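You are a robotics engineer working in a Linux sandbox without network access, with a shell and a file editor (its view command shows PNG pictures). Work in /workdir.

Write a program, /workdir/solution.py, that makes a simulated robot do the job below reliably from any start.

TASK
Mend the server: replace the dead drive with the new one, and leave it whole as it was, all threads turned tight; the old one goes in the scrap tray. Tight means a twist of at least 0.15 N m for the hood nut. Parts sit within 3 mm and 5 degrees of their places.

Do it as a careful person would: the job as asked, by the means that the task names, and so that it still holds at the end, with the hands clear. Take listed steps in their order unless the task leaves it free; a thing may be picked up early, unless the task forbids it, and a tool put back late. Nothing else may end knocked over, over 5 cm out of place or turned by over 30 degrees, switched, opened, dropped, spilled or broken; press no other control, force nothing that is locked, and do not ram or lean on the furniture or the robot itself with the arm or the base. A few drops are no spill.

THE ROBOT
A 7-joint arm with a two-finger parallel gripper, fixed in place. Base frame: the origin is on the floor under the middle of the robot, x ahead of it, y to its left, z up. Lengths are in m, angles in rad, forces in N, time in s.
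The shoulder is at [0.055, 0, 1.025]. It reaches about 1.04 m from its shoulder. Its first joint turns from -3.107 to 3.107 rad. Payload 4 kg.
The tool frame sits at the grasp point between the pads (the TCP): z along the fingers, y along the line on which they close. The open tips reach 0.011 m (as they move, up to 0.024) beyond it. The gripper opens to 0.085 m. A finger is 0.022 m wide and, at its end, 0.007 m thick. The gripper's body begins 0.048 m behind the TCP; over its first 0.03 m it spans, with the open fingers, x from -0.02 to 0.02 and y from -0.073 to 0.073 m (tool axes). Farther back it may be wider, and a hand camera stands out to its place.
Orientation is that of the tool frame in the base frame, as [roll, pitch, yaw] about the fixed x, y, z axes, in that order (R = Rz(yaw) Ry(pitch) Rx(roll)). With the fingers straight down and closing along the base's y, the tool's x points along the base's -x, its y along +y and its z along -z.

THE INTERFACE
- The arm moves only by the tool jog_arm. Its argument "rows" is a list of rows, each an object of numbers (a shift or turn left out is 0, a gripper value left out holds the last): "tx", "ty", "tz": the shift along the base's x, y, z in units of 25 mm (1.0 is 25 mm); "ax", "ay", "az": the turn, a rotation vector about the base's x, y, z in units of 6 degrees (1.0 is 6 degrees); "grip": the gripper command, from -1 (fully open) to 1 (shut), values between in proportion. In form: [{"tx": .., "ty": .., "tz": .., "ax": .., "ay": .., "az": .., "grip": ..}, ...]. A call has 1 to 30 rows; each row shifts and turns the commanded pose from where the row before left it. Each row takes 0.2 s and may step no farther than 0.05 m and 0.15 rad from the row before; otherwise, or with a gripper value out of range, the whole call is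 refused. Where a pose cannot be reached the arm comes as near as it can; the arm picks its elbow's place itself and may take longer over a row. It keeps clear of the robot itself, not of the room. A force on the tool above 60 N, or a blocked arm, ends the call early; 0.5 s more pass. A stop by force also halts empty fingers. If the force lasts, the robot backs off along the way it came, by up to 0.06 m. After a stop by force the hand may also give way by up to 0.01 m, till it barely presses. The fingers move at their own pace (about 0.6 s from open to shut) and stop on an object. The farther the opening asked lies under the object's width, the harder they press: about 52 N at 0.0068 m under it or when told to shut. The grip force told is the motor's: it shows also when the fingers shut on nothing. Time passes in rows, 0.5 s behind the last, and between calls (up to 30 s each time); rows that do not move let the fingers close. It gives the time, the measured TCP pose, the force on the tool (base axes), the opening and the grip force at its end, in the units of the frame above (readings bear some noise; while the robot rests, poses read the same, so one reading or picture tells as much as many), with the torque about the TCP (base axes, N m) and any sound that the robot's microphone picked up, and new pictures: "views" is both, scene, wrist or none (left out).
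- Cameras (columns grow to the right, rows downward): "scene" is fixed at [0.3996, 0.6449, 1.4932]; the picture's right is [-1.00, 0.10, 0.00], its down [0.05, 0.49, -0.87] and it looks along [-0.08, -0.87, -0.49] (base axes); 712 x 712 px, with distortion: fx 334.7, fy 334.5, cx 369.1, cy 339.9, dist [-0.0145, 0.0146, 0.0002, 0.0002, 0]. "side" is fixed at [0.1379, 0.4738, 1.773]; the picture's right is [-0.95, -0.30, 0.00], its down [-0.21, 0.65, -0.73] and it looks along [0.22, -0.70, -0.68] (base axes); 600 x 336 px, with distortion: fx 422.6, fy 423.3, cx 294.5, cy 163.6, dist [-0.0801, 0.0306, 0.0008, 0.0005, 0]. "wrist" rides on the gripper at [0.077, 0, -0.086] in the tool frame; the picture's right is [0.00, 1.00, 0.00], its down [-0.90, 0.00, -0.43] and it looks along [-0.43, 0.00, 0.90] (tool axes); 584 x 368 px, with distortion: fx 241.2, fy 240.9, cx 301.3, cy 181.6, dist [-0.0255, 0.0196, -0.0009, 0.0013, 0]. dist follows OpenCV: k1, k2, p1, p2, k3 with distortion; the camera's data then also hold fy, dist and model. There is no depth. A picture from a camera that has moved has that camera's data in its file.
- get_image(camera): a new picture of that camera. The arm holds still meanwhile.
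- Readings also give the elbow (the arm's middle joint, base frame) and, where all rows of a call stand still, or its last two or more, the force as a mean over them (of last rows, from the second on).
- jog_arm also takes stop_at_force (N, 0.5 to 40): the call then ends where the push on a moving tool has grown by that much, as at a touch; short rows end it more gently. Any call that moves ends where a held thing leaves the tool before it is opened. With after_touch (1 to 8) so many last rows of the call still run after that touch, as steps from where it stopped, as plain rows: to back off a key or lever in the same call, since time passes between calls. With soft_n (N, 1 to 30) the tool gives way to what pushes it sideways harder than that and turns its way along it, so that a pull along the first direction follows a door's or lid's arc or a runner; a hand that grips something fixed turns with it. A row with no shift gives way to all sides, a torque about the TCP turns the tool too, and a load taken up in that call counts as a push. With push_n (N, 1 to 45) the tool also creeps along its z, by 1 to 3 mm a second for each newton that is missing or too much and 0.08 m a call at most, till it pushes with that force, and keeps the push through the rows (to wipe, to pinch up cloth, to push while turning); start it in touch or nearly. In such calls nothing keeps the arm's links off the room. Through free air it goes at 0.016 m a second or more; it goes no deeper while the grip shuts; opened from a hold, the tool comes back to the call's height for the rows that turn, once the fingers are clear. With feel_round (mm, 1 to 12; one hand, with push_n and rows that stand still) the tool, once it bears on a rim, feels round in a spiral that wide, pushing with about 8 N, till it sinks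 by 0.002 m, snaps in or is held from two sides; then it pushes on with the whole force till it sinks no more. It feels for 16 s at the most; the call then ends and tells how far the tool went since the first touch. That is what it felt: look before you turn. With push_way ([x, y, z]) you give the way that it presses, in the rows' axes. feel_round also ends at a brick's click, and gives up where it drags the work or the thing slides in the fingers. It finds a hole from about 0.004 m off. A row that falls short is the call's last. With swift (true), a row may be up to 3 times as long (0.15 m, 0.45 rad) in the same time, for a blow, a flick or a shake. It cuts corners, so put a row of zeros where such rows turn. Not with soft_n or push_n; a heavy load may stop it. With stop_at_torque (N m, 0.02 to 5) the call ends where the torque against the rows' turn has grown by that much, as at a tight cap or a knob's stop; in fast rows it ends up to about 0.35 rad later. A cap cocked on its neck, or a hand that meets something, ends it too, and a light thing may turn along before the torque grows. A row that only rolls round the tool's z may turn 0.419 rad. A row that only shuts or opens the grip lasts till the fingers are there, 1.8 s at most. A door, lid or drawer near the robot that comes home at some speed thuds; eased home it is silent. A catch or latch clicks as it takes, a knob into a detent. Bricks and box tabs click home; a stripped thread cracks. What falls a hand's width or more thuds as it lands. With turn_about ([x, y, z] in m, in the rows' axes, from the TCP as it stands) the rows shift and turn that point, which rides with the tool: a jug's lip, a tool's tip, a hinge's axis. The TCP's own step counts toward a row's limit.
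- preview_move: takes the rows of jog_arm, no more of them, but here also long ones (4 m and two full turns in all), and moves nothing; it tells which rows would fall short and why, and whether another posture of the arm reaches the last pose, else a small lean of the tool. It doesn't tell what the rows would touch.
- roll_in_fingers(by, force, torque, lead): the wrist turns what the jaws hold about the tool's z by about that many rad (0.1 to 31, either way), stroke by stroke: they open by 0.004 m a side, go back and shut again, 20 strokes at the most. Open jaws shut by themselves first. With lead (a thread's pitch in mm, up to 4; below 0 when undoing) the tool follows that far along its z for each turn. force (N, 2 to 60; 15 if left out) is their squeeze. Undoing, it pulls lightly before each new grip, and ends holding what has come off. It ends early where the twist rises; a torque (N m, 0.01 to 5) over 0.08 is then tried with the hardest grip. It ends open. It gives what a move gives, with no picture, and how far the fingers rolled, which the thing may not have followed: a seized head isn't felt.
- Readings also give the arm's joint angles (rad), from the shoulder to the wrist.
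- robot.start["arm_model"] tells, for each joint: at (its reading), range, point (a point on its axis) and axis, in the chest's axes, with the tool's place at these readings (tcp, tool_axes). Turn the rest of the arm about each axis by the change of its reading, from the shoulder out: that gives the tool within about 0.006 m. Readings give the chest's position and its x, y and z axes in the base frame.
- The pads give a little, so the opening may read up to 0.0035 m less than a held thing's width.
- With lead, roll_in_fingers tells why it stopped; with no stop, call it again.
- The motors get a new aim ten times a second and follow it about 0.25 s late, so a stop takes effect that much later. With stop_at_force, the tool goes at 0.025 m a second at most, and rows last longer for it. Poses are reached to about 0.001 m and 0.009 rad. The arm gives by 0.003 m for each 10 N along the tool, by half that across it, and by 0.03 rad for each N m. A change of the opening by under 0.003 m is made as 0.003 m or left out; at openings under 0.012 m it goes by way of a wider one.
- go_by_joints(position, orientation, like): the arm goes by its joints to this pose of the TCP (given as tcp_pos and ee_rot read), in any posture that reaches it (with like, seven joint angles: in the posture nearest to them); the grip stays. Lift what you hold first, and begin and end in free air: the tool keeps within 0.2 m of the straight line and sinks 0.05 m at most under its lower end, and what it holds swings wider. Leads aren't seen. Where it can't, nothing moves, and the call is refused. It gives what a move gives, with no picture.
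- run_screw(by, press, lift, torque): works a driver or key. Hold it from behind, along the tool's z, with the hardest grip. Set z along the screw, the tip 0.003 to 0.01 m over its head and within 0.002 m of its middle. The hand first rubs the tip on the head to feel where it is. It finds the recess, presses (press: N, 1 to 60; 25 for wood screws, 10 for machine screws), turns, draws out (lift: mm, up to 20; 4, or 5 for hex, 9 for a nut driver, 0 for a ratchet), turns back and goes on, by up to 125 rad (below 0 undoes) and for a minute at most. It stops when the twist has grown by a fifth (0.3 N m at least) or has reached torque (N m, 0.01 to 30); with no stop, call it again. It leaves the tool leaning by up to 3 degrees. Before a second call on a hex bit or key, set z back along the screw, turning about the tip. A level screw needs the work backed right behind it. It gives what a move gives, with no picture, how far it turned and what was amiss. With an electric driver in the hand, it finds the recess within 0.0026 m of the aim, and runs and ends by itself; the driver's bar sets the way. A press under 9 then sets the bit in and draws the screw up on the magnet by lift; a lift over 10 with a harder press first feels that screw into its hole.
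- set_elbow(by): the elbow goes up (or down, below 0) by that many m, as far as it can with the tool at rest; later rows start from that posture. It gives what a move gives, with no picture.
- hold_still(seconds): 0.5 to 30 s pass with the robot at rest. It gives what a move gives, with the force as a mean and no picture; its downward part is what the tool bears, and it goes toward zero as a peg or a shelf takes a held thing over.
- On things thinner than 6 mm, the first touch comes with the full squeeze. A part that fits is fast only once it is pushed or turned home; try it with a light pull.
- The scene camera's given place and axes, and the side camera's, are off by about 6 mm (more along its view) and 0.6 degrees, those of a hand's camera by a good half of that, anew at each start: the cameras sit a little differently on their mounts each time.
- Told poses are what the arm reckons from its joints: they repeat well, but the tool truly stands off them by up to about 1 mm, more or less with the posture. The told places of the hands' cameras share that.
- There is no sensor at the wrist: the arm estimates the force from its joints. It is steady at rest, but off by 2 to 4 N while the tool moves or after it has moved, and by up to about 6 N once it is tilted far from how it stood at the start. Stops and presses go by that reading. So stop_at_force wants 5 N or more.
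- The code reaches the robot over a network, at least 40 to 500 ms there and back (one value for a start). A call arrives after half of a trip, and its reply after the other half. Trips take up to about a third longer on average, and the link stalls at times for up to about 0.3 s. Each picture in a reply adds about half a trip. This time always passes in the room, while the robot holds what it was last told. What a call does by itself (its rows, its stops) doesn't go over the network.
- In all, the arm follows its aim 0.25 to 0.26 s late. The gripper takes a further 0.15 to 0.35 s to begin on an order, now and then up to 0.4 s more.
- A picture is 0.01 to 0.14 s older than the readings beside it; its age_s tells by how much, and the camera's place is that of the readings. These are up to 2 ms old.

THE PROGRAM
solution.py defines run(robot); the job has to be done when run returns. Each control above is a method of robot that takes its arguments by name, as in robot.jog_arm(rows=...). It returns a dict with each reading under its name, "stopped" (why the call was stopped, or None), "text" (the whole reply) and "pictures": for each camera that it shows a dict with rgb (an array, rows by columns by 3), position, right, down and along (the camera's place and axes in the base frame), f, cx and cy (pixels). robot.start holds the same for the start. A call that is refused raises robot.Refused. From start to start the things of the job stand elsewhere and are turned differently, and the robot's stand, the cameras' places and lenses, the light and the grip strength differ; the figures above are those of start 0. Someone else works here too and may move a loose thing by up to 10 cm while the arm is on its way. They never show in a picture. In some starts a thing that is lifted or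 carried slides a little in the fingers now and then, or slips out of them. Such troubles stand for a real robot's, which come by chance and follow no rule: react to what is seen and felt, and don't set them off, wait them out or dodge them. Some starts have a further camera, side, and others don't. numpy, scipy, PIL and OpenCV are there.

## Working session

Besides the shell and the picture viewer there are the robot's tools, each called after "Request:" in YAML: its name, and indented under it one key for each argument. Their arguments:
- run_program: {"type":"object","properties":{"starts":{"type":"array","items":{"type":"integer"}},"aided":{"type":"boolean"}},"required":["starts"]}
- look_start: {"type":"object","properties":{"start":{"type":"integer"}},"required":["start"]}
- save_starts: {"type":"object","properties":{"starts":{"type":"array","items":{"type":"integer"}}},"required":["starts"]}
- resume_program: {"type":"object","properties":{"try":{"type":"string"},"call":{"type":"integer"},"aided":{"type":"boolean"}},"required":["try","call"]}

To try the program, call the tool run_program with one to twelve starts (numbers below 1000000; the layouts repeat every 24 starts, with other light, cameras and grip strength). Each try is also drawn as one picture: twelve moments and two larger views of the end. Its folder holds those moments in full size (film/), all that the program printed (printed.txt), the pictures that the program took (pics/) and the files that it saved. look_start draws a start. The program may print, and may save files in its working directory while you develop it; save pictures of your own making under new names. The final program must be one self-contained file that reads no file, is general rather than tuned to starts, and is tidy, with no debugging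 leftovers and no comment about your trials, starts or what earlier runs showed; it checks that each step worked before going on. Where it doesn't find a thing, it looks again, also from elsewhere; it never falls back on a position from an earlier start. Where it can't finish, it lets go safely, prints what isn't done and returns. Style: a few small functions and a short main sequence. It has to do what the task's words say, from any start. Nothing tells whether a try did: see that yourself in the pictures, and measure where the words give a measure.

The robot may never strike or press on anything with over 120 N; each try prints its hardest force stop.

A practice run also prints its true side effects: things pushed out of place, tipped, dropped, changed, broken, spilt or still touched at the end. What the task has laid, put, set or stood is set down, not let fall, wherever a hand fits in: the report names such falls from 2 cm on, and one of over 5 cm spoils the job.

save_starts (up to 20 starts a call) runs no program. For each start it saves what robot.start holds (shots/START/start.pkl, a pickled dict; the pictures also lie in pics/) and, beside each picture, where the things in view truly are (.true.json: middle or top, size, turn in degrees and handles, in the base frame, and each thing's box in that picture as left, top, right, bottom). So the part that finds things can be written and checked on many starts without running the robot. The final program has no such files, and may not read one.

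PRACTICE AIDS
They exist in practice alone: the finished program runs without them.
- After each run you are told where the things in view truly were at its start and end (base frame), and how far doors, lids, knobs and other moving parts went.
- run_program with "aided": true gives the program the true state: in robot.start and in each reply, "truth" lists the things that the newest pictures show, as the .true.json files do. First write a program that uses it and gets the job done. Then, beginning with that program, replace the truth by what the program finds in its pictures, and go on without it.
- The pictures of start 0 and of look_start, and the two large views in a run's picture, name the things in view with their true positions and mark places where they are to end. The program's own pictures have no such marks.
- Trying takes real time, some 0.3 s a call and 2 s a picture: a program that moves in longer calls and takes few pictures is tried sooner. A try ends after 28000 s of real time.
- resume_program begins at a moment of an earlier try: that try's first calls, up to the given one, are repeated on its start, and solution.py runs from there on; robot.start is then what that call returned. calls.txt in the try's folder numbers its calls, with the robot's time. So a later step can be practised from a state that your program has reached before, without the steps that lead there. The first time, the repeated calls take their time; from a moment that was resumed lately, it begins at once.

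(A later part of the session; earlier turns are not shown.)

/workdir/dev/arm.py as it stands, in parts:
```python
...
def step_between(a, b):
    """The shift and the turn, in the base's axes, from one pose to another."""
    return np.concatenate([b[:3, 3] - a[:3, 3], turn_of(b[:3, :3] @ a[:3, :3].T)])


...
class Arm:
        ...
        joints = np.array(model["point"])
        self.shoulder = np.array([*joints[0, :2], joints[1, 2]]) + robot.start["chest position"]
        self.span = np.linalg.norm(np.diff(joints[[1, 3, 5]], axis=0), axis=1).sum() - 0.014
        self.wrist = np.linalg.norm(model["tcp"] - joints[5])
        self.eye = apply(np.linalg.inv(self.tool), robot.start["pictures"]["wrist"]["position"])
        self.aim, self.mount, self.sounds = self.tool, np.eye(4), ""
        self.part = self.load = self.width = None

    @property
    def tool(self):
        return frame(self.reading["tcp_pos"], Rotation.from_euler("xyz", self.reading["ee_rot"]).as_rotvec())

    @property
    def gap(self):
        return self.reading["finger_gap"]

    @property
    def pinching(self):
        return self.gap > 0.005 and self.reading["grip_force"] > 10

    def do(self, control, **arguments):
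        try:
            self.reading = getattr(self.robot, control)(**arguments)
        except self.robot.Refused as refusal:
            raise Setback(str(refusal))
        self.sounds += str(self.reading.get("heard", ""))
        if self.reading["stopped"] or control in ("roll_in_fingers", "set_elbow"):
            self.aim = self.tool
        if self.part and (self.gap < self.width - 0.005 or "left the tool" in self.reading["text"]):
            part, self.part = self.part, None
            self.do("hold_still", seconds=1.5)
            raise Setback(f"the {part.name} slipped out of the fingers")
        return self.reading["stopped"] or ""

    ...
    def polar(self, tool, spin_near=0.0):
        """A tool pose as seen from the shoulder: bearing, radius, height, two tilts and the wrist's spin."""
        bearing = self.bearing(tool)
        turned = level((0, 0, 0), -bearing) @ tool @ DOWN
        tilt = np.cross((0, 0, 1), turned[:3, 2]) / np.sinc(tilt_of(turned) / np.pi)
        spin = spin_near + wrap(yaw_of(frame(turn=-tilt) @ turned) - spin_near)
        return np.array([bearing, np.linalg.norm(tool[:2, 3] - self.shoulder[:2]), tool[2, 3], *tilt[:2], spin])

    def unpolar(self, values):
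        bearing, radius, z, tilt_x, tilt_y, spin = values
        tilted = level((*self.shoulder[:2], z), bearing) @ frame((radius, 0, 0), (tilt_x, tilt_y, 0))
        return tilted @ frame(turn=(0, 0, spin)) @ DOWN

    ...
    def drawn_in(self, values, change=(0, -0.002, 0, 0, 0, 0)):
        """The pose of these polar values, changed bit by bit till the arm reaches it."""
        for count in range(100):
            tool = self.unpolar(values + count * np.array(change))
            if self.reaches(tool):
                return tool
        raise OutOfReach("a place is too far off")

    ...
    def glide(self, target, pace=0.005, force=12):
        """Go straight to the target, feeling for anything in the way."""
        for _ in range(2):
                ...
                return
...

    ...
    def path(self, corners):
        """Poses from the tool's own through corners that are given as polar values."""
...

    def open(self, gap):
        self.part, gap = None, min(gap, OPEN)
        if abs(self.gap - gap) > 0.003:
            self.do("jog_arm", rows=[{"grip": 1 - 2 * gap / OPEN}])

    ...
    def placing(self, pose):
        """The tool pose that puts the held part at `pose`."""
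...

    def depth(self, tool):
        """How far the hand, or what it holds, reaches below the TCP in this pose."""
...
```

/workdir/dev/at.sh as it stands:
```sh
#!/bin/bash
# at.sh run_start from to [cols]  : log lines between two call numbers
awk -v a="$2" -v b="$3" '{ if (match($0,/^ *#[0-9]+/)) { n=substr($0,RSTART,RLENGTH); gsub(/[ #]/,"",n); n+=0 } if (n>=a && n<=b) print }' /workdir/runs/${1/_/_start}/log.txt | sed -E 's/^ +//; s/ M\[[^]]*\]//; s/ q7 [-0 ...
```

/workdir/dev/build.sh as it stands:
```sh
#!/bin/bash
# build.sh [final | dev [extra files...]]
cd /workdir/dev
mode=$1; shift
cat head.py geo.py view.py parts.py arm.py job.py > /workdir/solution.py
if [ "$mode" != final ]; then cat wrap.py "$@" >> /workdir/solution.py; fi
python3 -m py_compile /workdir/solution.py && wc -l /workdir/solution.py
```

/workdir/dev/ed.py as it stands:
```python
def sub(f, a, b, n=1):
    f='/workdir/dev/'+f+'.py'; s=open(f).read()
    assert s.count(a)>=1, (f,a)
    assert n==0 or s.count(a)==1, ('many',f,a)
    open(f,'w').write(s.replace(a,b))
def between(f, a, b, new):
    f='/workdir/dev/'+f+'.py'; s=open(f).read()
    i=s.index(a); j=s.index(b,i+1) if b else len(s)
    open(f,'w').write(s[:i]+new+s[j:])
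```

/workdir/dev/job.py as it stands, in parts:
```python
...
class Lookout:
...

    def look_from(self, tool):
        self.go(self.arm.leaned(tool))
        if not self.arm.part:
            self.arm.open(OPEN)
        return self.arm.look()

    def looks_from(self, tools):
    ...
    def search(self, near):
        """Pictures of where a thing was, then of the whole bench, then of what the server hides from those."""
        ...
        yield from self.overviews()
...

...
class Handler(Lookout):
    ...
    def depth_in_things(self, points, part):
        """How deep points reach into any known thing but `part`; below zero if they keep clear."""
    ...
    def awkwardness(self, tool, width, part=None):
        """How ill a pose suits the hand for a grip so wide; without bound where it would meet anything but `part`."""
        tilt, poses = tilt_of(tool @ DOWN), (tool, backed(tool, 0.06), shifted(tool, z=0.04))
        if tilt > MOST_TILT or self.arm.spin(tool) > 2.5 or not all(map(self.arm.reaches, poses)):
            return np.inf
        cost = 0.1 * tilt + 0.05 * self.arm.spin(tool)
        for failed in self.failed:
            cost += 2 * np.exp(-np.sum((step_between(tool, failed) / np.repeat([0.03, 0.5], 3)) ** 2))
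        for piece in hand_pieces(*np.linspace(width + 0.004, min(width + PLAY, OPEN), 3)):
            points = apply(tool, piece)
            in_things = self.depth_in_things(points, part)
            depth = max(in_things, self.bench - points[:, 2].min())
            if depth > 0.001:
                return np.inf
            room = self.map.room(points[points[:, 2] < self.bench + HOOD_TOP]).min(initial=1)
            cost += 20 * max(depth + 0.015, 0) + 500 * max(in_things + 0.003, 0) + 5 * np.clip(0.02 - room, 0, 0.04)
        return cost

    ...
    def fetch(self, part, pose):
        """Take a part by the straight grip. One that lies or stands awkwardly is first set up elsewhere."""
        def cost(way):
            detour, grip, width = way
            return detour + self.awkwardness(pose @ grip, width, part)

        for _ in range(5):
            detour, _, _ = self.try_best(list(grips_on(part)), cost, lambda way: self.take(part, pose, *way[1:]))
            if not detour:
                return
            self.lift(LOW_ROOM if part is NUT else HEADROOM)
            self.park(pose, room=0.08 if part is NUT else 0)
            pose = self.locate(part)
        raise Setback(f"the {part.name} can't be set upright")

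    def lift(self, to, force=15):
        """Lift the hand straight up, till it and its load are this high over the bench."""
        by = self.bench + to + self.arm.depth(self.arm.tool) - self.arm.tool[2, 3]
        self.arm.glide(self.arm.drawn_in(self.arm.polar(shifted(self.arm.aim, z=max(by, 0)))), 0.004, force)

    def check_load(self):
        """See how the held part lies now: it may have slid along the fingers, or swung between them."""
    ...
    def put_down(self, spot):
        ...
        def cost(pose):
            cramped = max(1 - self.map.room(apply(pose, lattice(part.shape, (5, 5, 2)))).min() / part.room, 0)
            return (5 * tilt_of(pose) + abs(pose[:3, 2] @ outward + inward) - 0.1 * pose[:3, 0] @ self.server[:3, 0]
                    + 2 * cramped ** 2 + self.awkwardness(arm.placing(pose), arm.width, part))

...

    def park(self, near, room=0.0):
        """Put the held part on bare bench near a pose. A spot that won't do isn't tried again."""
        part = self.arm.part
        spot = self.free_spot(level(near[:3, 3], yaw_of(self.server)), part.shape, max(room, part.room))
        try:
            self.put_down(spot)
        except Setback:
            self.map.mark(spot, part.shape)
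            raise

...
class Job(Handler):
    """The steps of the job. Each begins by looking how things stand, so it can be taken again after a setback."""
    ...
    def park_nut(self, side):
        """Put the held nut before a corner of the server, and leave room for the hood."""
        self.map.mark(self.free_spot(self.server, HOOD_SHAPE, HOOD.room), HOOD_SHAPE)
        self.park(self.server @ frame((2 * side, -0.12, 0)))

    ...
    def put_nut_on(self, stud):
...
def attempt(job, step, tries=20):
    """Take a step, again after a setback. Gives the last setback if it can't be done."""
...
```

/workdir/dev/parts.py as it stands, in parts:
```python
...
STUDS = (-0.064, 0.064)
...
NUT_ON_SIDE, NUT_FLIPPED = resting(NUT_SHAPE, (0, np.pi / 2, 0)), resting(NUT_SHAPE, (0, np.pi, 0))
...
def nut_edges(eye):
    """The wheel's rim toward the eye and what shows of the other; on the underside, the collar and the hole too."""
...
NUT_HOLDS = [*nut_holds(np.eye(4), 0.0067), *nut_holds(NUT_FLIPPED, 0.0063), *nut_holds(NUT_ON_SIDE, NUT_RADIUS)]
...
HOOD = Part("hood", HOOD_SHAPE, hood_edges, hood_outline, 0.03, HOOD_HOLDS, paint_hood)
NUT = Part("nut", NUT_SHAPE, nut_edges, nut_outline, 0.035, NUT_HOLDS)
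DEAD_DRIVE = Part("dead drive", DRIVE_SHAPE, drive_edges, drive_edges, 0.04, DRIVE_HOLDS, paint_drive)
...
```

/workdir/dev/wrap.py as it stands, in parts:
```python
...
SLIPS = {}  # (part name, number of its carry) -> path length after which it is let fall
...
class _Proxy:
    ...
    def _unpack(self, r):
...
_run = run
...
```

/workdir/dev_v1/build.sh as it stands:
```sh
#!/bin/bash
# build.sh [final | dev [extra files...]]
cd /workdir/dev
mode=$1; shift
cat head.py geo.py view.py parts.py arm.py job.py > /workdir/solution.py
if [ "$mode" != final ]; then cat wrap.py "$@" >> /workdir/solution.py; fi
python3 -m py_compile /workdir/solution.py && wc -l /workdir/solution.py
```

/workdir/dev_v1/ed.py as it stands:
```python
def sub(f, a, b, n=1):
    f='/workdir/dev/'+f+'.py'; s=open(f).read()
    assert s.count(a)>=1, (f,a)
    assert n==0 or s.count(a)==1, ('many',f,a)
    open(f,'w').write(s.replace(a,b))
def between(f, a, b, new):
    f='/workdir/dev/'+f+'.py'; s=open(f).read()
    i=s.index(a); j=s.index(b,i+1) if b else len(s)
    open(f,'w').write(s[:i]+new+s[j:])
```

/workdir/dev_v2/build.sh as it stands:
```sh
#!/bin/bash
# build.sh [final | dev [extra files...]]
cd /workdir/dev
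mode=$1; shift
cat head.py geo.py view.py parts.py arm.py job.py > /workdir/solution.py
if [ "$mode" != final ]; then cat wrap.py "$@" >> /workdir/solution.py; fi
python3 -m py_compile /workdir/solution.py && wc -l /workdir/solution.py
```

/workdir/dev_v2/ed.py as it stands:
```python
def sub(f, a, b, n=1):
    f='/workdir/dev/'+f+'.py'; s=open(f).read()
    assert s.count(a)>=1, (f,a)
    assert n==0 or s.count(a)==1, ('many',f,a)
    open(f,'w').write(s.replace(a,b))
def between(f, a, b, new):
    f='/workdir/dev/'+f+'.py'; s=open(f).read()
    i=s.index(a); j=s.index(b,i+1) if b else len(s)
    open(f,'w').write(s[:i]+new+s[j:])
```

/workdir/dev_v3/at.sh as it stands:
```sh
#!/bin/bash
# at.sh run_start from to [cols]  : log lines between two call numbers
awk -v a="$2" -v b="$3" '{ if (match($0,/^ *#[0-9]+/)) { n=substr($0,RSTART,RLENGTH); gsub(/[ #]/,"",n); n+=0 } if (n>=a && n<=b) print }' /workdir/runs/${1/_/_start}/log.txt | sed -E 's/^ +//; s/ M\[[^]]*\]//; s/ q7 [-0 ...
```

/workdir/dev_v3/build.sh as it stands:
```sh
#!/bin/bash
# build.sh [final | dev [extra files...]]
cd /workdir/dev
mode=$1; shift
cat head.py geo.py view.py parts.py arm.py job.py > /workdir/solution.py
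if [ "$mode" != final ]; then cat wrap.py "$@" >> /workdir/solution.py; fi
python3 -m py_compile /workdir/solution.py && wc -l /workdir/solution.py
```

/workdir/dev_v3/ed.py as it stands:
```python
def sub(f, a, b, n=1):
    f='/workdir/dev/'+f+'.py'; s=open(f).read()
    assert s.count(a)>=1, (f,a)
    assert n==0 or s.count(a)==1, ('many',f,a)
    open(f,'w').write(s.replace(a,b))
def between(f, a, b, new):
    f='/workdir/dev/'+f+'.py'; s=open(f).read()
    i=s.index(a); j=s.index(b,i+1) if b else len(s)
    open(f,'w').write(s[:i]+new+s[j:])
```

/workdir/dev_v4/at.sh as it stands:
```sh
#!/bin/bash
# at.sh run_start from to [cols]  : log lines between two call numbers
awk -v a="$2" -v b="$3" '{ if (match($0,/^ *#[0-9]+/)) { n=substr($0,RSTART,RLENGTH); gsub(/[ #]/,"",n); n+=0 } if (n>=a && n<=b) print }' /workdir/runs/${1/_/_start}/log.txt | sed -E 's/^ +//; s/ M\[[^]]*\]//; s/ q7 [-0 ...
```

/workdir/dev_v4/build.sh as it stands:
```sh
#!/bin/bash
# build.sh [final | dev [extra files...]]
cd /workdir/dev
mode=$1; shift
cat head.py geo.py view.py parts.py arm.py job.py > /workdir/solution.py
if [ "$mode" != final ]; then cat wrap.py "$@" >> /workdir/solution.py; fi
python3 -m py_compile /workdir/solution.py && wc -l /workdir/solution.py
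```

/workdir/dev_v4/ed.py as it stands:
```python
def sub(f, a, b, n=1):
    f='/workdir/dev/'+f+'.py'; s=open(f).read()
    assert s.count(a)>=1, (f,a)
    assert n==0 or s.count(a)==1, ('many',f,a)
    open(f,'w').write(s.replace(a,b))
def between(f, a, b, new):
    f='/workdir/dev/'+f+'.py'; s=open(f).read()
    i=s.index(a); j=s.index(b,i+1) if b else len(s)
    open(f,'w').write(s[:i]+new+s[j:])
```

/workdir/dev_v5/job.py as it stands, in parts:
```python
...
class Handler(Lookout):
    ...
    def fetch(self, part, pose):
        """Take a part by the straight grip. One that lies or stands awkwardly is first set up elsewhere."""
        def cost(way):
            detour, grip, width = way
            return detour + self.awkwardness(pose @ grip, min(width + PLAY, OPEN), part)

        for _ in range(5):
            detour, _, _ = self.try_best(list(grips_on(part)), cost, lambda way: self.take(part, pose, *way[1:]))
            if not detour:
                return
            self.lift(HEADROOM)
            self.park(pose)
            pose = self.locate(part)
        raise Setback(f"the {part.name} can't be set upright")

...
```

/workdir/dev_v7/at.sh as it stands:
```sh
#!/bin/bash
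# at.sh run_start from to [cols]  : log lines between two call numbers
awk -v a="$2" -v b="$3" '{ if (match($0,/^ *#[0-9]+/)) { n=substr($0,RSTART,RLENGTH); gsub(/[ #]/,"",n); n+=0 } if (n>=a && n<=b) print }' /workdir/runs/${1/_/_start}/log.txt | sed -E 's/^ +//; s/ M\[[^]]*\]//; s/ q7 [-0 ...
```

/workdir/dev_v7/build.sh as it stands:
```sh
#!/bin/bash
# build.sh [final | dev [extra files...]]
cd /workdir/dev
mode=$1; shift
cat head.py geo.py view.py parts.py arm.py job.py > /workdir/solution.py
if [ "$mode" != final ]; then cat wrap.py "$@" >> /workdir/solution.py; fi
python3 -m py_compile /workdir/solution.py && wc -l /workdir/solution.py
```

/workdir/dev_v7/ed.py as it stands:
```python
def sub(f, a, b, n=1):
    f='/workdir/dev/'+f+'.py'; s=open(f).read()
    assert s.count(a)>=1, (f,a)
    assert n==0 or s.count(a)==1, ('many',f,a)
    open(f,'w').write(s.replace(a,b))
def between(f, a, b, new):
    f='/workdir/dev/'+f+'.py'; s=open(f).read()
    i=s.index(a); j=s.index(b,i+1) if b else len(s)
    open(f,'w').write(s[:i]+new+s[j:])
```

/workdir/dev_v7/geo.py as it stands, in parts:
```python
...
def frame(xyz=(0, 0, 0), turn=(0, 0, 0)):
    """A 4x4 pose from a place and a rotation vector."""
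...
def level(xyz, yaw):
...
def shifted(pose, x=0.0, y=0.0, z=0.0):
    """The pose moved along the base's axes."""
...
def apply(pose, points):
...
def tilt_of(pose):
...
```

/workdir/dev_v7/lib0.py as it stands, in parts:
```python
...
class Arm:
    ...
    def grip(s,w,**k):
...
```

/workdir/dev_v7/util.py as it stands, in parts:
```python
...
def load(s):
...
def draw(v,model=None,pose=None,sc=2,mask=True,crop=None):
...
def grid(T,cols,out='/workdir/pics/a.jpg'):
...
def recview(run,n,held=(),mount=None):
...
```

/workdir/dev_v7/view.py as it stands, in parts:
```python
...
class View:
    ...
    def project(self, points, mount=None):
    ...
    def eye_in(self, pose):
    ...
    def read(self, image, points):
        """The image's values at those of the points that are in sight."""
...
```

```bash
cd /workdir; python3 - <<'E'
import sys; sys.path.insert(0,'/workdir/dev')
from ed import *
lift='''    def lift(self, to, force=15):
        """Lift the hand straight up, till it and its load are this high over the bench."""
        by = self.bench + to + self.arm.depth(self.arm.tool) - self.arm.tool[2, 3]
        self.arm.glide(self.arm.drawn_in(self.arm.polar(shifted(self.arm.aim, z=max(by, 0)))), 0.004, force)

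'''
sub('job',lift,'')
sub('job','''    def look_from(self, tool):
        self.go(''',lift+'''    def look_from(self, tool):
        if self.arm.flipped and not self.arm.part:
            with suppress(Setback):
                self.lift(0.25)
                self.arm.unwind(self.bench + 0.43)
        self.go(''')
sub('arm','''    def do(self, control, **arguments):''','''    @property
    def flipped(self):
        """Whether the wrist has turned over, as it may in a leaning grip. It stays so, near its joints' ends."""
        return self.reading["joint angles"][5] < 0 or abs(self.reading["joint angles"][4]) > 1

    def do(self, control, **arguments):''')
sub('arm','control in ("roll_in_fingers", "set_elbow"):','control not in ("jog_arm", "hold_still"):')
sub('arm','''    def open(self, gap):''','''    def unwind(self, height):
        """Go by the joints to the usual posture, with the hand at this height."""
        bearing = self.bearing(self.tool)
        tool = self.unpolar((bearing, 0.5, height, 0, -0.35, 0))
        self.do("go_by_joints", position=tool[:3, 3].tolist(), like=[bearing, 0.2, 0, 1.4, 0, 1.3, 0],
                orientation=Rotation.from_matrix(tool[:3, :3]).as_euler("xyz").tolist())

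    def open(self, gap):''')
sub('job','''            depth = max(in_things, self.bench - points[:, 2].min())
            if depth > 0.001:
                return np.inf
''','''            in_bench = self.bench - points[:, 2].min()
            if in_things > 0.0025 or in_bench > 0.001:
                return np.inf
''')
sub('job','''            cost += 20 * max(depth + 0.015, 0) + 500 * max(in_things + 0.003, 0) + 5 * np.clip(0.02 - room, 0, 0.04)''',
'''            cost += 20 * max(max(in_things, in_bench) + 0.015, 0) + 500 * max(in_things + 0.003, 0)
            cost += 5 * np.clip(0.02 - room, 0, 0.04)''')
E
cat > dev/t93.py <<'E'
import re,glob,sys,collections
C=collections.defaultdict(collections.Counter)
for f in sorted(x for i in sys.argv[1:] for x in glob.glob(f'/workdir/runs/{i}_start*/log.txt')):
    L=open(f).read().split('\n')
    for i,l in enumerate(L):
        m=re.search(r'> take nut <[-\d.]+,[-\d.]+,([\d.]+) y[-\d.]+ t([\d.]+)> <[^>]*> ([\d.]+)',l)
        if not m: continue
        z,t,w=map(float,m.groups()); h=(z-0.74)%0.132 if z>0.86 else z-0.74
        kind='side' if t>1 else 'flipped' if 0.008<h<0.02 else 'flat'
        if kind=='side': kind+=' faces' if w<0.014 else ' diam' if abs(w-0.0214)<0.0002 else ' askew'
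        res='?'
        for x in L[i+1:i+120]:
            if x.strip().startswith('! '): res=re.sub(r'^\s*! \w+ ','',x)[:34]; break
            if '> let_go' in x or '> set_on_thread' in x: res='ok'; break
        C[kind][res]+=1
for k,v in C.items(): print(k,dict(v))
E
python3 dev/t93.py 03? 04?
```

```text
flipped {'ok': 10, 'the nut slipped out of the fingers': 3, 'the fingers missed the nut': 2, "the arm can't get to a place": 2}
side diam {'ok': 53, 'the nut is no longer where it was ': 15, 'the nut slipped out of the fingers': 5, 'the fingers missed the nut': 3, "the arm can't get to a place": 12}
flat {'the nut is no longer where it was ': 9, 'ok': 96, '?': 9, "the nut doesn't get tight, as if i": 3, 'the nut slipped out of the fingers': 53, "the arm can't get to a place": 9, 'the server is no longer where it w': 2, 'the nut lies upside down': 4}
side faces {'the hand has no way there': 14, "the arm can't get to a place": 12, 'the nut is no longer where it was ': 6, 'ok': 2}
```

```bash
cd /workdir; grep -c "> take nut .* 0.0130" runs/0[34]*/log.txt | grep -v ":0"; f=$(grep -l "> take nut .* 0.0130" runs/03*/log.txt | head -1); echo $f; grep -m1 -A26 "> take nut .* 0.0130" $f | sed -E 's/^ +//; s/ M\[[^]]*\]//' | cut -c1-170
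```

```text
runs/032_start28/log.txt:3
runs/032_start32/log.txt:3
runs/032_start41/log.txt:1
runs/033_start28/log.txt:2
runs/033_start32/log.txt:3
runs/033_start41/log.txt:2
runs/034_start26/log.txt:2
runs/034_start28/log.txt:4
runs/034_start32/log.txt:6
runs/034_start41/log.txt:6
runs/046_start102/log.txt:1
runs/047_start104/log.txt:1
runs/032_start28/log.txt
> take nut <0.0944,-0.4552,0.7513 y-20.0 t1.571> <-0.0171,0.0123,0.0065 y-120.0 t1.571> 0.0130
#225 t612 jog_arm grip=0.32  p[0.092, -0.4117, 0.9584] F[1.4, -0.8, -1.8] gap 0.0287 gf 0.0 q7 0.421 
> line_up nut <0.0944,-0.4552,0.7513 y-20.0 t1.571> <-0.0171,0.0123,0.0065 y-120.0 t1.571> 0.0350
#227 t615 jog_arm x10  p[0.1102, -0.4292, 0.9291] F[0.5, 0.2, -3.0] gap 0.0287 gf 0.0 q7 -0.054 
#228 t621 jog_arm x26 stop_at_force=12 p[0.1106, -0.4288, 0.7988] F[0.8, -1.7, -3.4] gap 0.0287 gf 0.1 q7 -0.054 
#229 get_image camera=wrist 
fit (<0.0938,-0.4558,0.7513 y-19.6 t1.571>,0.5625) 
#230 t622 jog_arm x1  p[0.1102, -0.4302, 0.799] F[0.2, -1.1, -2.1] gap 0.0287 gf 0.0 q7 -0.052 
< line_up <0.0938,-0.4558,0.7513 y-19.6 t1.571>
#231 t625 jog_arm x12 stop_at_force=8 p[0.1043, -0.4468, 0.7691] F[1.0, -0.5, -1.8] gap 0.0287 gf 0.0 q7 -0.103 
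#232 t626 jog_arm grip=1.00  p[0.1043, -0.4467, 0.7691] F[1.0, -0.7, -1.9] gap 0.0128 gf 40.6 q7 -0.103 
#233 t627 hold_still seconds=0.5 p[0.1043, -0.4467, 0.7691] F[1.1, -0.5, -1.8] gap 0.0128 gf 41.0 q7 -0.103 
< try_best (9.1416,<-0.0171,0.0123,0.0065 y-120.0 t1.571>,0.0130)
> lift 0.1600
#234 t634 jog_arm x30 stop_at_force=15 p[0.1043, -0.4469, 0.8859] F[0.6, -1.1, -2.7] gap 0.0128 gf 40.6 q7 -0.012 
TRUTH hood nut1 [0.1, -0.458, 0.868] y71.0 t90
#235 t637 jog_arm x11 stop_at_force=15 p[0.1045, -0.447, 0.9287] F[0.3, -1.7, -3.2] gap 0.0128 gf 40.8 q7 -0.049 
TRUTH hood nut1 [0.1, -0.458, 0.911] y71.0 t90
> put_down <0.2301,-0.5452,0.7406 y-167.7 t0.000>
> try_best (<0.2363,-0.5438,0.7513 y-167.7 t1.571>,<0.2363,-0.5438,0.7513 y102.4 t1.570>,<0.2363,-0.5438,0.7513 y-167.7 t1.568>) _ _
! try_best the hand has no way there
> free_hand
> lift 0.1600
#236 t638 jog_arm x1 stop_at_force=15 p[0.1037, -0.4466, 0.9288] F[0.9, -1.1, -2.7] gap 0.0128 gf 41.0 q7 -0.047 
TRUTH hood nut1 [0.099, -0.458, 0.911] y71.0 t90
> park <0.0935,-0.4558,0.9110 y-26.9 t1.571>
> free_spot <0.0935,-0.4558,0.9110 y-167.7 t0.000> [(160, 3)] 0.0350
```

```bash
cd /workdir; cat > dev/x_res.py <<'E'


def MAIN(robot):
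    import glob
    now = robot.start
    for d in sorted(glob.glob("/workdir/runs/047_start*")):
        R = pickle.load(open(d + "/rec.pkl", "rb"))
        if any(abs(x[2].get("t", -9) - now["t"]) < 1 and np.allclose(x[2].get("tcp_pos", 0), now["tcp_pos"], atol=0.001) for x in R):
            break
    robot.start = robot._unpack(R[0][2])
    job = Job(robot)
    job.arm.do("hold_still", seconds=0.5)
    job.arm.aim = job.arm.tool
    for step in (job.survey, job.feel_bench, job.calibrate, job.find_supplies,
                 lambda: job.put_nut_on(STUDS[0]), lambda: job.put_nut_on(STUDS[1])):
        if attempt(job, step, 6):
            return print("failure")
    print("done")
E
dev/build.sh dev x_res.py; for r in 86:520 98:335 102:495 105:318; do s=${r%:*}; awk -v n=${r#*:} '$1>=n && $1<n+4' runs/047_start$s/calls.txt | tr '\n' ';'; echo; done
```

```text
1954 /workdir/solution.py
520 1406.9 s preview_move;521 1411.5 s jog_arm;522 1411.7 s get_image;523 1412.2 s preview_move;
335 839.1 s get_image;336 839.2 s preview_move;337 843.6 s jog_arm;338 843.7 s get_image;
495 1364.7 s jog_arm;496 1364.8 s get_image;497 1365.0 s preview_move;498 1369.5 s jog_arm;
318 1039.4 s get_image;319 1039.6 s preview_move;320 1044.0 s jog_arm;321 1044.1 s get_image;
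```

Request:
resume_program:
  try: "047_start105"
  call: 320
  aided: true

```text
start 105: the program ran to its end; ended at 1593 s after 228 calls; force stops 0; side effects: none; picture: runs/049_start105/film.png
truly, at the start (base frame, m): server case middle [0.273, -0.537, 0.811], turned -180.0 degrees; server hood middle [0.273, -0.537, 0.856], turned -180.0 degrees; new drive middle [0.05, -0.45, 0.801], turned 180.0 degrees; hood nut middle [0.337, -0.537, 0.878], turned -180.0 degrees; hood nut middle [0.209, -0.537, 0.878], turned -180.0 degrees; scrap tray top [0.5, -0.46, 0.744], turned 180.0 degrees; spare drive tray middle [0.05, -0.45, 0.752], turned 180.0 degrees
truly, at the end (base frame, m): server case middle [0.273, -0.537, 0.811], turned -180.0 degrees; server hood middle [0.274, -0.536, 0.856], turned 180.0 degrees; new drive middle [0.05, -0.45, 0.801], turned 180.0 degrees; hood nut middle [0.209, -0.537, 0.878], turned -97.0 degrees; hood nut middle [0.337, -0.536, 0.878], turned -48.0 degrees; scrap tray top [0.5, -0.46, 0.744], turned 180.0 degrees; server leaflet middle [0.308, -0.731, 0.873], turned 173.0 degrees; spare drive tray middle [0.05, -0.45, 0.752], turned 180.0 degrees; scrap tray middle [0.5, -0.46, 0.757], turned 180.0 degrees; test frame middle [0.26, -0.5, 0.554], turned -180.0 degrees
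done
```

Request:
resume_program:
  try: "047_start102"
  call: 498
  aided: true

```text
start 102: the program ran to its end; ended at 1854 s after 213 calls; force stops 0; side effects: none; picture: runs/050_start102/film.png
truly, at the start (base frame, m): server case middle [0.328, -0.495, 0.811], turned -135.0 degrees; server hood middle [0.328, -0.495, 0.856], turned -135.0 degrees; new drive middle [0.194, -0.658, 0.801], turned -135.0 degrees; hood nut middle [0.373, -0.45, 0.878], turned -135.0 degrees; hood nut middle [0.283, -0.541, 0.878], turned -135.0 degrees; scrap tray top [0.518, -0.345, 0.744], turned -135.0 degrees; scrap tray middle [0.518, -0.345, 0.757], turned -135.0 degrees
truly, at the end (base frame, m): server case middle [0.328, -0.495, 0.811], turned -135.0 degrees; server hood middle [0.328, -0.495, 0.856], turned -135.0 degrees; new drive middle [0.194, -0.658, 0.801], turned -135.0 degrees; hood nut middle [0.373, -0.45, 0.878], turned 29.0 degrees; hood nut middle [0.283, -0.541, 0.878], turned -99.0 degrees; scrap tray top [0.518, -0.345, 0.744], turned -135.0 degrees; spare drive tray middle [0.194, -0.658, 0.752], turned -135.0 degrees; server leaflet middle [0.564, -0.682, 0.873], turned -150.0 degrees; scrap tray middle [0.518, -0.345, 0.757], turned -135.0 degrees
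#145 take: something is in the way
done
```

Request:
resume_program:
  try: "047_start98"
  call: 337
  aided: true

```text
start 98: the program ran to its end; ended at 1944 s after 421 calls; force stops 0; side effects: none; picture: runs/051_start98/film.png
truly, at the start (base frame, m): server case middle [0.459, -0.485, 0.811], turned -136.0 degrees; server hood middle [0.459, -0.485, 0.856], turned -136.0 degrees; new drive middle [0.247, -0.601, 0.801], turned -135.0 degrees; hood nut middle [0.505, -0.44, 0.878], turned -136.0 degrees; hood nut middle [0.414, -0.53, 0.878], turned -136.0 degrees; scrap tray top [0.573, -0.29, 0.744], turned -135.0 degrees; scrap tray middle [0.573, -0.29, 0.757], turned -135.0 degrees
truly, at the end (base frame, m): server case middle [0.46, -0.485, 0.811], turned -136.0 degrees; server hood middle [0.46, -0.485, 0.856], turned -136.0 degrees; new drive middle [0.247, -0.601, 0.801], turned -135.0 degrees; hood nut middle [0.381, -0.353, 0.746], turned 144.0 degrees; hood nut middle [0.319, -0.595, 0.751], turned -81.0 degrees; scrap tray top [0.573, -0.29, 0.744], turned -135.0 degrees; scrap tray middle [0.573, -0.29, 0.757], turned -135.0 degrees; spare drive tray middle [0.247, -0.601, 0.752], turned -135.0 degrees; server leaflet middle [0.541, -0.686, 0.873], turned -137.0 degrees
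#111 line_up: the nut is no longer where it was seen
#188 put_nut_on: the nut doesn't get tight, as if it were upside down
#189 try_best: the hand has no way there
#190 try_best: the hand has no way there
#259 try_best: the nut slipped out of the fingers
#301 line_up: the nut lies upside down
#380 try_best: the nut slipped out of the fingers
#419 line_up: the nut lies upside down
failure
```

Request:
resume_program:
  try: "047_start86"
  call: 521
  aided: true

```text
start 86: the program ran to its end; ended at 2958 s after 805 calls; force stops 0; side effects: none; picture: runs/052_start86/film.png
truly, at the start (base frame, m): server case middle [0.421, 0.535, 0.811], turned 0.0 degrees; server hood middle [0.421, 0.535, 0.856], turned 0.0 degrees; new drive middle [0.631, 0.556, 0.801], turned 0.0 degrees; hood nut middle [0.357, 0.535, 0.878], turned 0.0 degrees; hood nut middle [0.485, 0.535, 0.878], turned 0.0 degrees; scrap tray top [0.181, 0.564, 0.744], turned 0.0 degrees; scrap tray middle [0.181, 0.564, 0.757], turned 0.0 degrees
truly, at the end (base frame, m): server case middle [0.421, 0.509, 0.811], turned 0.0 degrees; server hood middle [0.42, 0.509, 0.856], turned 0.0 degrees; new drive middle [0.596, 0.571, 0.801], turned 29.0 degrees; hood nut middle [0.357, 0.509, 0.878], turned -108.0 degrees; hood nut middle [0.485, 0.508, 0.878], turned -101.0 degrees; scrap tray top [0.181, 0.564, 0.744], turned 0.0 degrees; spare drive tray middle [0.596, 0.571, 0.752], turned 29.0 degrees; scrap tray middle [0.181, 0.564, 0.757], turned 0.0 degrees; server leaflet middle [0.465, 0.864, 0.873], turned 12.0 degrees
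#186 find: the nut is not to be seen
#252 find: the nut is not to be seen
#263 line_up: the nut is no longer where it was seen
#353 find: the nut is not to be seen
#429 find: the nut is not to be seen
#447 take: the fingers missed the nut
#500 line_up: the nut lies upside down
#610 try_best: the nut slipped out of the fingers
#649 line_up: the nut lies upside down
done
```

```bash
cd /workdir; grep -n "TRUTH.*\(spare\|new drive\)" runs/052_start86/log.txt | sed -E 's/: +/: /' | cut -c1-200 | tail -5; dev/at.sh 052_86 436 448 200 | grep -v "^>\|is_free"
```

```text
1: TRUTH server case [0.421, 0.509, 0.811] y0.0 t0; server hood [0.42, 0.509, 0.856] y0.0 t0; new drive [0.631, 0.556, 0.801] y0.0 t0; hood nut1 [0.357, 0.509, 0.878] y-94.0 t0; hood nut2 [0.577, 0.50
26: TRUTH spare drive tray [0.631, 0.556, 0.752] y0.0 t0
495: TRUTH new drive [0.596, 0.571, 0.801] y29.0 t0; hood nut2 [0.542, 0.508, 0.746] y-13.0 t180; spare drive tray [0.596, 0.571, 0.752] y29.0 t0
#436 t2070 grip=0.15  p[0.5544,0.479,0.9579] F[-1.2,1.4,-0.8] gap 0.0364 gf 0.2 
#438 t2077 x28  p[0.6007,0.4687,0.9294] F[-2.1,1.8,0.4] gap 0.0364 gf 0.1 
#439 t2083 x29 saf=12 p[0.6001,0.469,0.7874] F[-1.8,2.0,1.6] gap 0.0364 gf 0.0 
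#440 get_image 
best (<0.5718,0.5103,0.7514 y-1.3 t1.571>,0.5312)
#441 t2085 x1  p[0.5991,0.4714,0.7871] F[-1.6,1.6,1.5] gap 0.0364 gf 0.1 
#442 get_image 
best (<0.5717,0.5106,0.7514 y-1.2 t1.571>,0.5625)
#443 t2086 x1  p[0.5991,0.4714,0.7871] F[-1.5,1.4,1.6] gap 0.0364 gf 0.1 
< line_up <0.5717,0.5106,0.7514 y-1.2 t1.571>
#444 t2089 x12 saf=8 p[0.5872,0.4952,0.7676] F[-1.8,-1.1,5.0] gap 0.0364 gf 0.0 
TRUTH hood nut2 [0.577,0.509,0.751] y-103.0 t53
#445 t2091 grip=1.00  p[0.5868,0.4968,0.7705] F[-1.4,2.0,7.4] gap 0.0028 gf 39.0 
TRUTH new drive [0.596,0.571,0.801] y29.0 t0; hood nut2 [0.542,0.508,0.746] y-13.0 t180; spare drive tray [0.596,0.571,0.752] y29.0 t0
#446 t2092 hold_still seconds=0.5 p[0.5868,0.4968,0.7705] F[-1.4,2.2,7.3] gap 0.0028 gf 38.6 
#447 t2094 grip=0.15  p[0.5868,0.4968,0.7705] F[-1.9,1.4,1.1] gap 0.036 gf 0.0 
! take the fingers missed the nut
#448 t2100 x30 saf=15 p[0.586,0.4962,0.8855] F[-2.2,0.9,0.6] gap 0.036 gf 0.0 
```

```bash
cd /workdir; grep  "> take \|! \|TRUTH hood nut\|< try_best\|< free_spot\|best (<\|go_by" runs/051_start98/log.txt | sed -E 's/^ +//' | awk '/> take nut/{on=1} on' | grep -v "0.8230\|^TRUTH.*0\.8[789]" | cut -c1-125 | head -90
```

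```text
> take nut <0.4559,-0.2858,0.7403 y0.0 t0.000> <0.0000,0.0000,0.0253 y-30.0 t0.000> 0.0214
best (<0.4559,-0.2855,0.7529 y-180.0 t0.000>,0.4844)
best (<0.4577,-0.2869,0.7403 y-0.0 t0.000>,0.4444)
! line_up the nut is no longer where it was seen
best (<0.4592,-0.4857,0.8233 y44.4 t0.000>,1.0000)
best (<0.4593,-0.4855,0.7403 y-135.5 t0.000>,0.9242)
best (<0.4560,-0.2859,0.7403 y0.0 t0.000>,0.7000)
> take nut <0.4560,-0.2859,0.7403 y0.0 t0.000> <0.0000,0.0000,0.0253 y-30.0 t0.000> 0.0214
best (<0.4557,-0.2856,0.7529 y180.0 t0.000>,0.5000)
best (<0.4576,-0.2868,0.7403 y-0.0 t0.000>,0.4722)
best (<0.4556,-0.2859,0.7529 y180.0 t0.000>,0.4688)
best (<0.4577,-0.2869,0.7403 y0.0 t0.000>,0.5000)
< try_best (0,<0.0000,0.0000,0.0253 y-30.0 t0.000>,0.0214)
TRUTH hood nut1 [0.456, -0.286, 0.767] y-44.0 t180
TRUTH hood nut1 [0.503, -0.439, 0.914] y-59.0 t180
best (<0.4591,-0.4855,0.7403 y-135.5 t0.000>,0.9038)
TRUTH hood nut1 [0.503, -0.439, 0.914] y-60.0 t180
TRUTH hood nut1 [0.504, -0.439, 0.914] y-60.0 t180
TRUTH hood nut1 [0.505, -0.441, 0.907] y114.0 t180
! put_nut_on the nut doesn't get tight, as if it were upside down
TRUTH hood nut1 [0.505, -0.441, 0.906] y114.0 t180
< free_spot <0.4200,-0.3700,0.7403 y-135.5 t0.000>
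> try_best (<0.4200,-0.3700,0.7403 y-135.5 t0.000>,<0.4155,-0.3744,0.7510 y-163.4 t1.571>,<0.4200,-0.3700,0.7529 y44.5 t0.000
! try_best the hand has no way there
< free_spot <0.3800,-0.4100,0.7403 y-135.5 t0.000>
> try_best (<0.3800,-0.4100,0.7403 y-135.5 t0.000>,<0.3755,-0.4144,0.7510 y-163.4 t1.571>,<0.3800,-0.4100,0.7529 y44.5 t0.000
! try_best the hand has no way there
< free_spot <0.3400,-0.4500,0.7403 y-135.5 t0.000>
> try_best (<0.3400,-0.4500,0.7403 y-135.5 t0.000>,<0.3355,-0.4544,0.7510 y-163.4 t1.571>,<0.3400,-0.4500,0.7529 y44.5 t0.000
TRUTH hood nut1 [0.505, -0.441, 0.907] y54.0 t180
TRUTH hood nut1 [0.504, -0.441, 0.907] y-71.0 t180
TRUTH hood nut1 [0.505, -0.441, 0.907] y-178.0 t180
TRUTH hood nut1 [0.34, -0.45, 0.907] y147.0 t180
TRUTH hood nut1 [0.34, -0.45, 0.777] y147.0 t180
< try_best <0.3400,-0.4500,0.7529 y-15.5 t0.000>
TRUTH hood nut1 [0.34, -0.45, 0.766] y147.0 t180
TRUTH hood nut1 [0.341, -0.45, 0.747] y147.0 t180
TRUTH hood nut1 [0.341, -0.45, 0.746] y147.0 t180
best (<0.4594,-0.4853,0.8233 y43.8 t0.000>,1.0000)
best (<0.4597,-0.4851,0.7403 y-136.2 t0.000>,0.9091)
best (<0.3404,-0.4495,0.7403 y0.0 t0.000>,0.6333)
best (<0.3405,-0.4497,0.7403 y0.0 t0.000>,0.6667)
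> take nut <0.3405,-0.4497,0.7529 y180.0 t0.000> <-0.0000,0.0163,-0.0123 y-90.0 t0.898> 0.0214
best (<0.3408,-0.4501,0.7529 y180.0 t0.000>,0.9322)
TRUTH hood nut1 [0.341, -0.45, 0.747] y147.0 t180
< try_best (10.4880,<-0.0000,0.0163,-0.0123 y-90.0 t0.898>,0.0214)
TRUTH hood nut1 [0.341, -0.45, 0.778] y147.0 t180
< free_spot <0.3700,-0.3500,0.7403 y-136.2 t0.000>
> try_best (<0.3700,-0.3500,0.7403 y-136.2 t0.000>,<0.3743,-0.3546,0.7510 y-136.5 t1.571>,<0.3700,-0.3500,0.7530 y-136.4 t0.0
TRUTH hood nut1 [0.359, -0.401, 0.783] y136.0 t132
TRUTH hood nut1 [0.37, -0.35, 0.79] y133.0 t90
TRUTH hood nut1 [0.383, -0.338, 0.747] y89.0 t179
! try_best the nut slipped out of the fingers
best (<0.4594,-0.4852,0.8233 y43.8 t0.000>,1.0000)
best (<0.4595,-0.4851,0.7403 y-136.1 t0.000>,0.8939)
best (<0.3827,-0.3370,0.7403 y0.0 t0.000>,0.6333)
best (<0.3828,-0.3370,0.7403 y0.0 t0.000>,0.8333)
> take nut <0.3828,-0.3370,0.7403 y0.0 t0.000> <0.0000,-0.0000,0.0253 y-150.0 t0.000> 0.0214
best (<0.3833,-0.3372,0.7529 y180.0 t0.000>,0.8814)
! line_up the nut lies upside down
best (<0.4593,-0.4854,0.8233 y43.8 t0.000>,1.0000)
best (<0.4595,-0.4849,0.7403 y-136.1 t0.000>,0.8788)
best (<0.3830,-0.3374,0.7403 y0.0 t0.000>,0.8667)
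> take nut <0.3830,-0.3374,0.7529 y180.0 t0.000> <0.0115,-0.0115,-0.0123 y135.0 t0.898> 0.0214
best (<0.3831,-0.3373,0.7529 y180.0 t0.000>,0.9167)
TRUTH hood nut1 [0.383, -0.337, 0.747] y90.0 t180
< try_best (10.4880,<0.0115,-0.0115,-0.0123 y135.0 t0.898>,0.0214)
TRUTH hood nut1 [0.383, -0.338, 0.776] y90.0 t180
< free_spot <0.3000,-0.4000,0.7403 y-136.1 t0.000>
> try_best (<0.3000,-0.4000,0.7403 y-136.1 t0.000>,<0.2921,-0.3998,0.7510 y-91.4 t1.571>,<0.3000,-0.3999,0.7530 y-46.3 t0.007
TRUTH hood nut1 [0.365, -0.35, 0.911] y60.0 t152
TRUTH hood nut1 [0.317, -0.385, 0.915] y-30.0 t94
TRUTH hood nut1 [0.298, -0.401, 0.914] y-62.0 t90
TRUTH hood nut1 [0.298, -0.401, 0.782] y-62.0 t90
< try_best <0.2930,-0.4038,0.7510 y-61.4 t1.571>
TRUTH hood nut1 [0.298, -0.401, 0.772] y-62.0 t90
TRUTH hood nut1 [0.298, -0.401, 0.751] y-62.0 t90
TRUTH hood nut1 [0.298, -0.401, 0.751] y-61.0 t90
best (<0.2924,-0.4044,0.7510 y28.1 t1.571>,0.7315)
> take nut <0.2924,-0.4044,0.7510 y28.1 t1.571> <-0.0133,-0.0000,0.0273 y180.0 t0.598> 0.0214
best (<0.2929,-0.4043,0.7510 y28.2 t1.571>,0.6875)
< try_best (4.1968,<-0.0133,-0.0000,0.0273 y180.0 t0.598>,0.0214)
TRUTH hood nut1 [0.299, -0.401, 0.783] y-61.0 t90
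< free_spot <0.2900,-0.4050,0.7403 y-136.1 t0.000>
> try_best (<0.2900,-0.4050,0.7403 y-136.1 t0.000>,<0.2946,-0.4007,0.7510 y-46.5 t1.571>,<0.2900,-0.4050,0.7529 y43.5 t0.003>
TRUTH hood nut1 [0.38, -0.354, 0.747] y142.0 t179
TRUTH hood nut1 [0.381, -0.353, 0.746] y144.0 t180
! try_best the nut slipped out of the fingers
best (<0.4597,-0.4854,0.8233 y43.8 t0.000>,1.0000)
best (<0.4594,-0.4850,0.7403 y-136.1 t0.000>,0.9091)
```

```bash
cd /workdir; cat > dev/t94.py <<'E'
exec(open('/workdir/dev/util.py').read())
T=[]
for run,n,P in (('051_98',111,(0.456,-0.286,0.7403)),('051_98',301,(0.3833,-0.3372,0.7403)),('052_86',440,None)):
    v=recview(run,n); 
    if P is None: pose=level((0.5717,0.5106,0.7514),0); px=v.project(pose[:3,3][None])[0].astype(int); m=None
    else:
        pose=frame(P)@NUT_FLIPPED; px=v.project(np.array([P]))[0].astype(int); m=nut_edges(v.eye_in(pose))
    crop=(px[0]-45,px[1]-50,px[0]+45,px[1]+40)
    T.append(draw(v,m,pose,4,True,crop))
grid(T,3)
E
rm -f pics/a.jpg; python3 dev/t94.py; grep -n " fit (.*\]$" runs/051_start98/log.txt | head -2 | cut -c1-200
```

```text
55:     fit (<0.4593,-0.4856,0.7403 y-135.6 t0.000>,0.9610) [0.0006, 0.0001, 0.0, -0.0032, 0.002, 0.002]
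80:           fit (<0.2475,-0.6016,0.7436 y45.0 t0.003>,0.8796) [0.0006, 0.0001, 0.0, -0.0032, 0.002, 0.002]
```

View /workdir/pics/a.jpg

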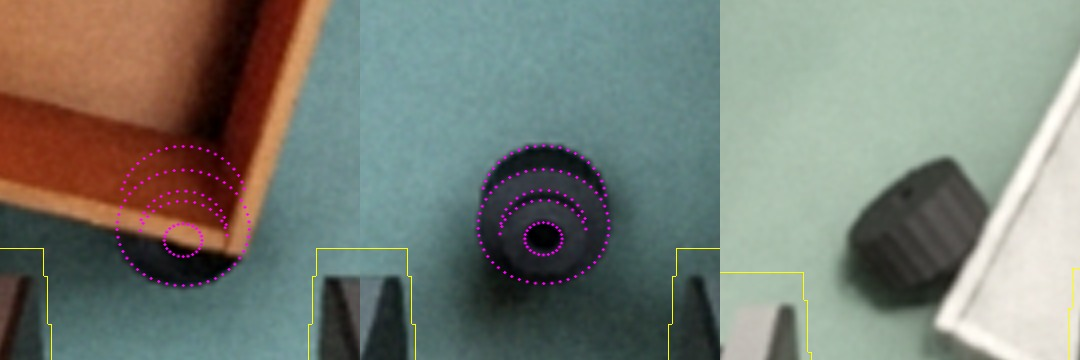

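```bash
cd /workdir; python3 - <<'E'
import sys; sys.path.insert(0,'/workdir/dev')
from ed import *
sub('job','''            detour, grip, width = way
            return detour + self.awkwardness(pose @ grip, width, part)

''','''            detour, grip, width = way
            price = detour + self.awkwardness(pose @ grip, width, part)
            hidden = part is NUT and price < np.inf and self.depth_in_things(apply(pose @ grip, sight), part) > 0
            return price + 2 * hidden

        sight = np.linspace((0, 0, 0.019), self.arm.eye - (0, 0, 0.035), 80)
''')
sub('job','''            self.park(pose, room=0.08 if part is NUT else 0)''','''            self.park(pose)''')
sub('job','def park(self, near, room=0.0):','def park(self, near, room=None):')
sub('job','part.shape, max(room, part.room))','part.shape, room or part.room)')
sub('job','self.park(self.server @ frame((2 * side, -0.12, 0)))','self.park(self.server @ frame((2 * side, -0.12, 0)), room=0.035)')
sub('parts','nut_outline, 0.035, NUT_HOLDS)','nut_outline, 0.08, NUT_HOLDS)')
sub('job','''            return (5 * tilt_of(pose) + abs(pose[:3, 2] @ outward + inward) - 0.1 * pose[:3, 0] @ self.server[:3, 0]
                    + 2 * cramped ** 2 + self.awkwardness(arm.placing(pose), arm.width, part))''',
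'''            turn = np.linalg.norm(step_between(arm.held, pose)[3:])
            return (5 * tilt_of(pose) + abs(pose[:3, 2] @ outward + inward) + 0.2 * turn + 2 * cramped ** 2
                    + self.awkwardness(arm.placing(pose), arm.width, part))''')
E
grep -n "def park_nut" -A5 dev/job.py; dev/build.sh final; python3 dev/lint.py
```

```text
609:    def park_nut(self, side):
610-        """Put the held nut before a corner of the server, and leave room for the hood."""
611-        self.map.mark(self.free_spot(self.server, HOOD_SHAPE, HOOD.room), HOOD_SHAPE)
612-        self.park(self.server @ frame((2 * side, -0.12, 0)), room=0.035)
613-
614-    def take_nut_off(self, stud):
1741 /workdir/solution.py
undefined set()
unused set()
attr? set()
long [] 1742
```

```bash
cd /workdir; cat > dev/x_inj2.py <<'E'


def MAIN(robot):
    rng = np.random.default_rng(int(abs(robot.start["tcp_pos"][0]) * 1e4) + 5)
    SLIPS[("nut", 1)], SLIPS[("nut", 2)] = rng.uniform(0.05, 0.18, 2)
    find_nut, misses = Job.find_nut, []

    def giving_up(self):
        try:
            return find_nut(self)
        except Setback:
            misses.append(1)
            if len(misses) > 1:
                raise RuntimeError("nut lost")
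            raise
    Job.find_nut = giving_up
    attempt.__defaults__ = (10,)
    _run(robot)
E
dev/build.sh dev x_inj2.py
```

```text
1958 /workdir/solution.py
```

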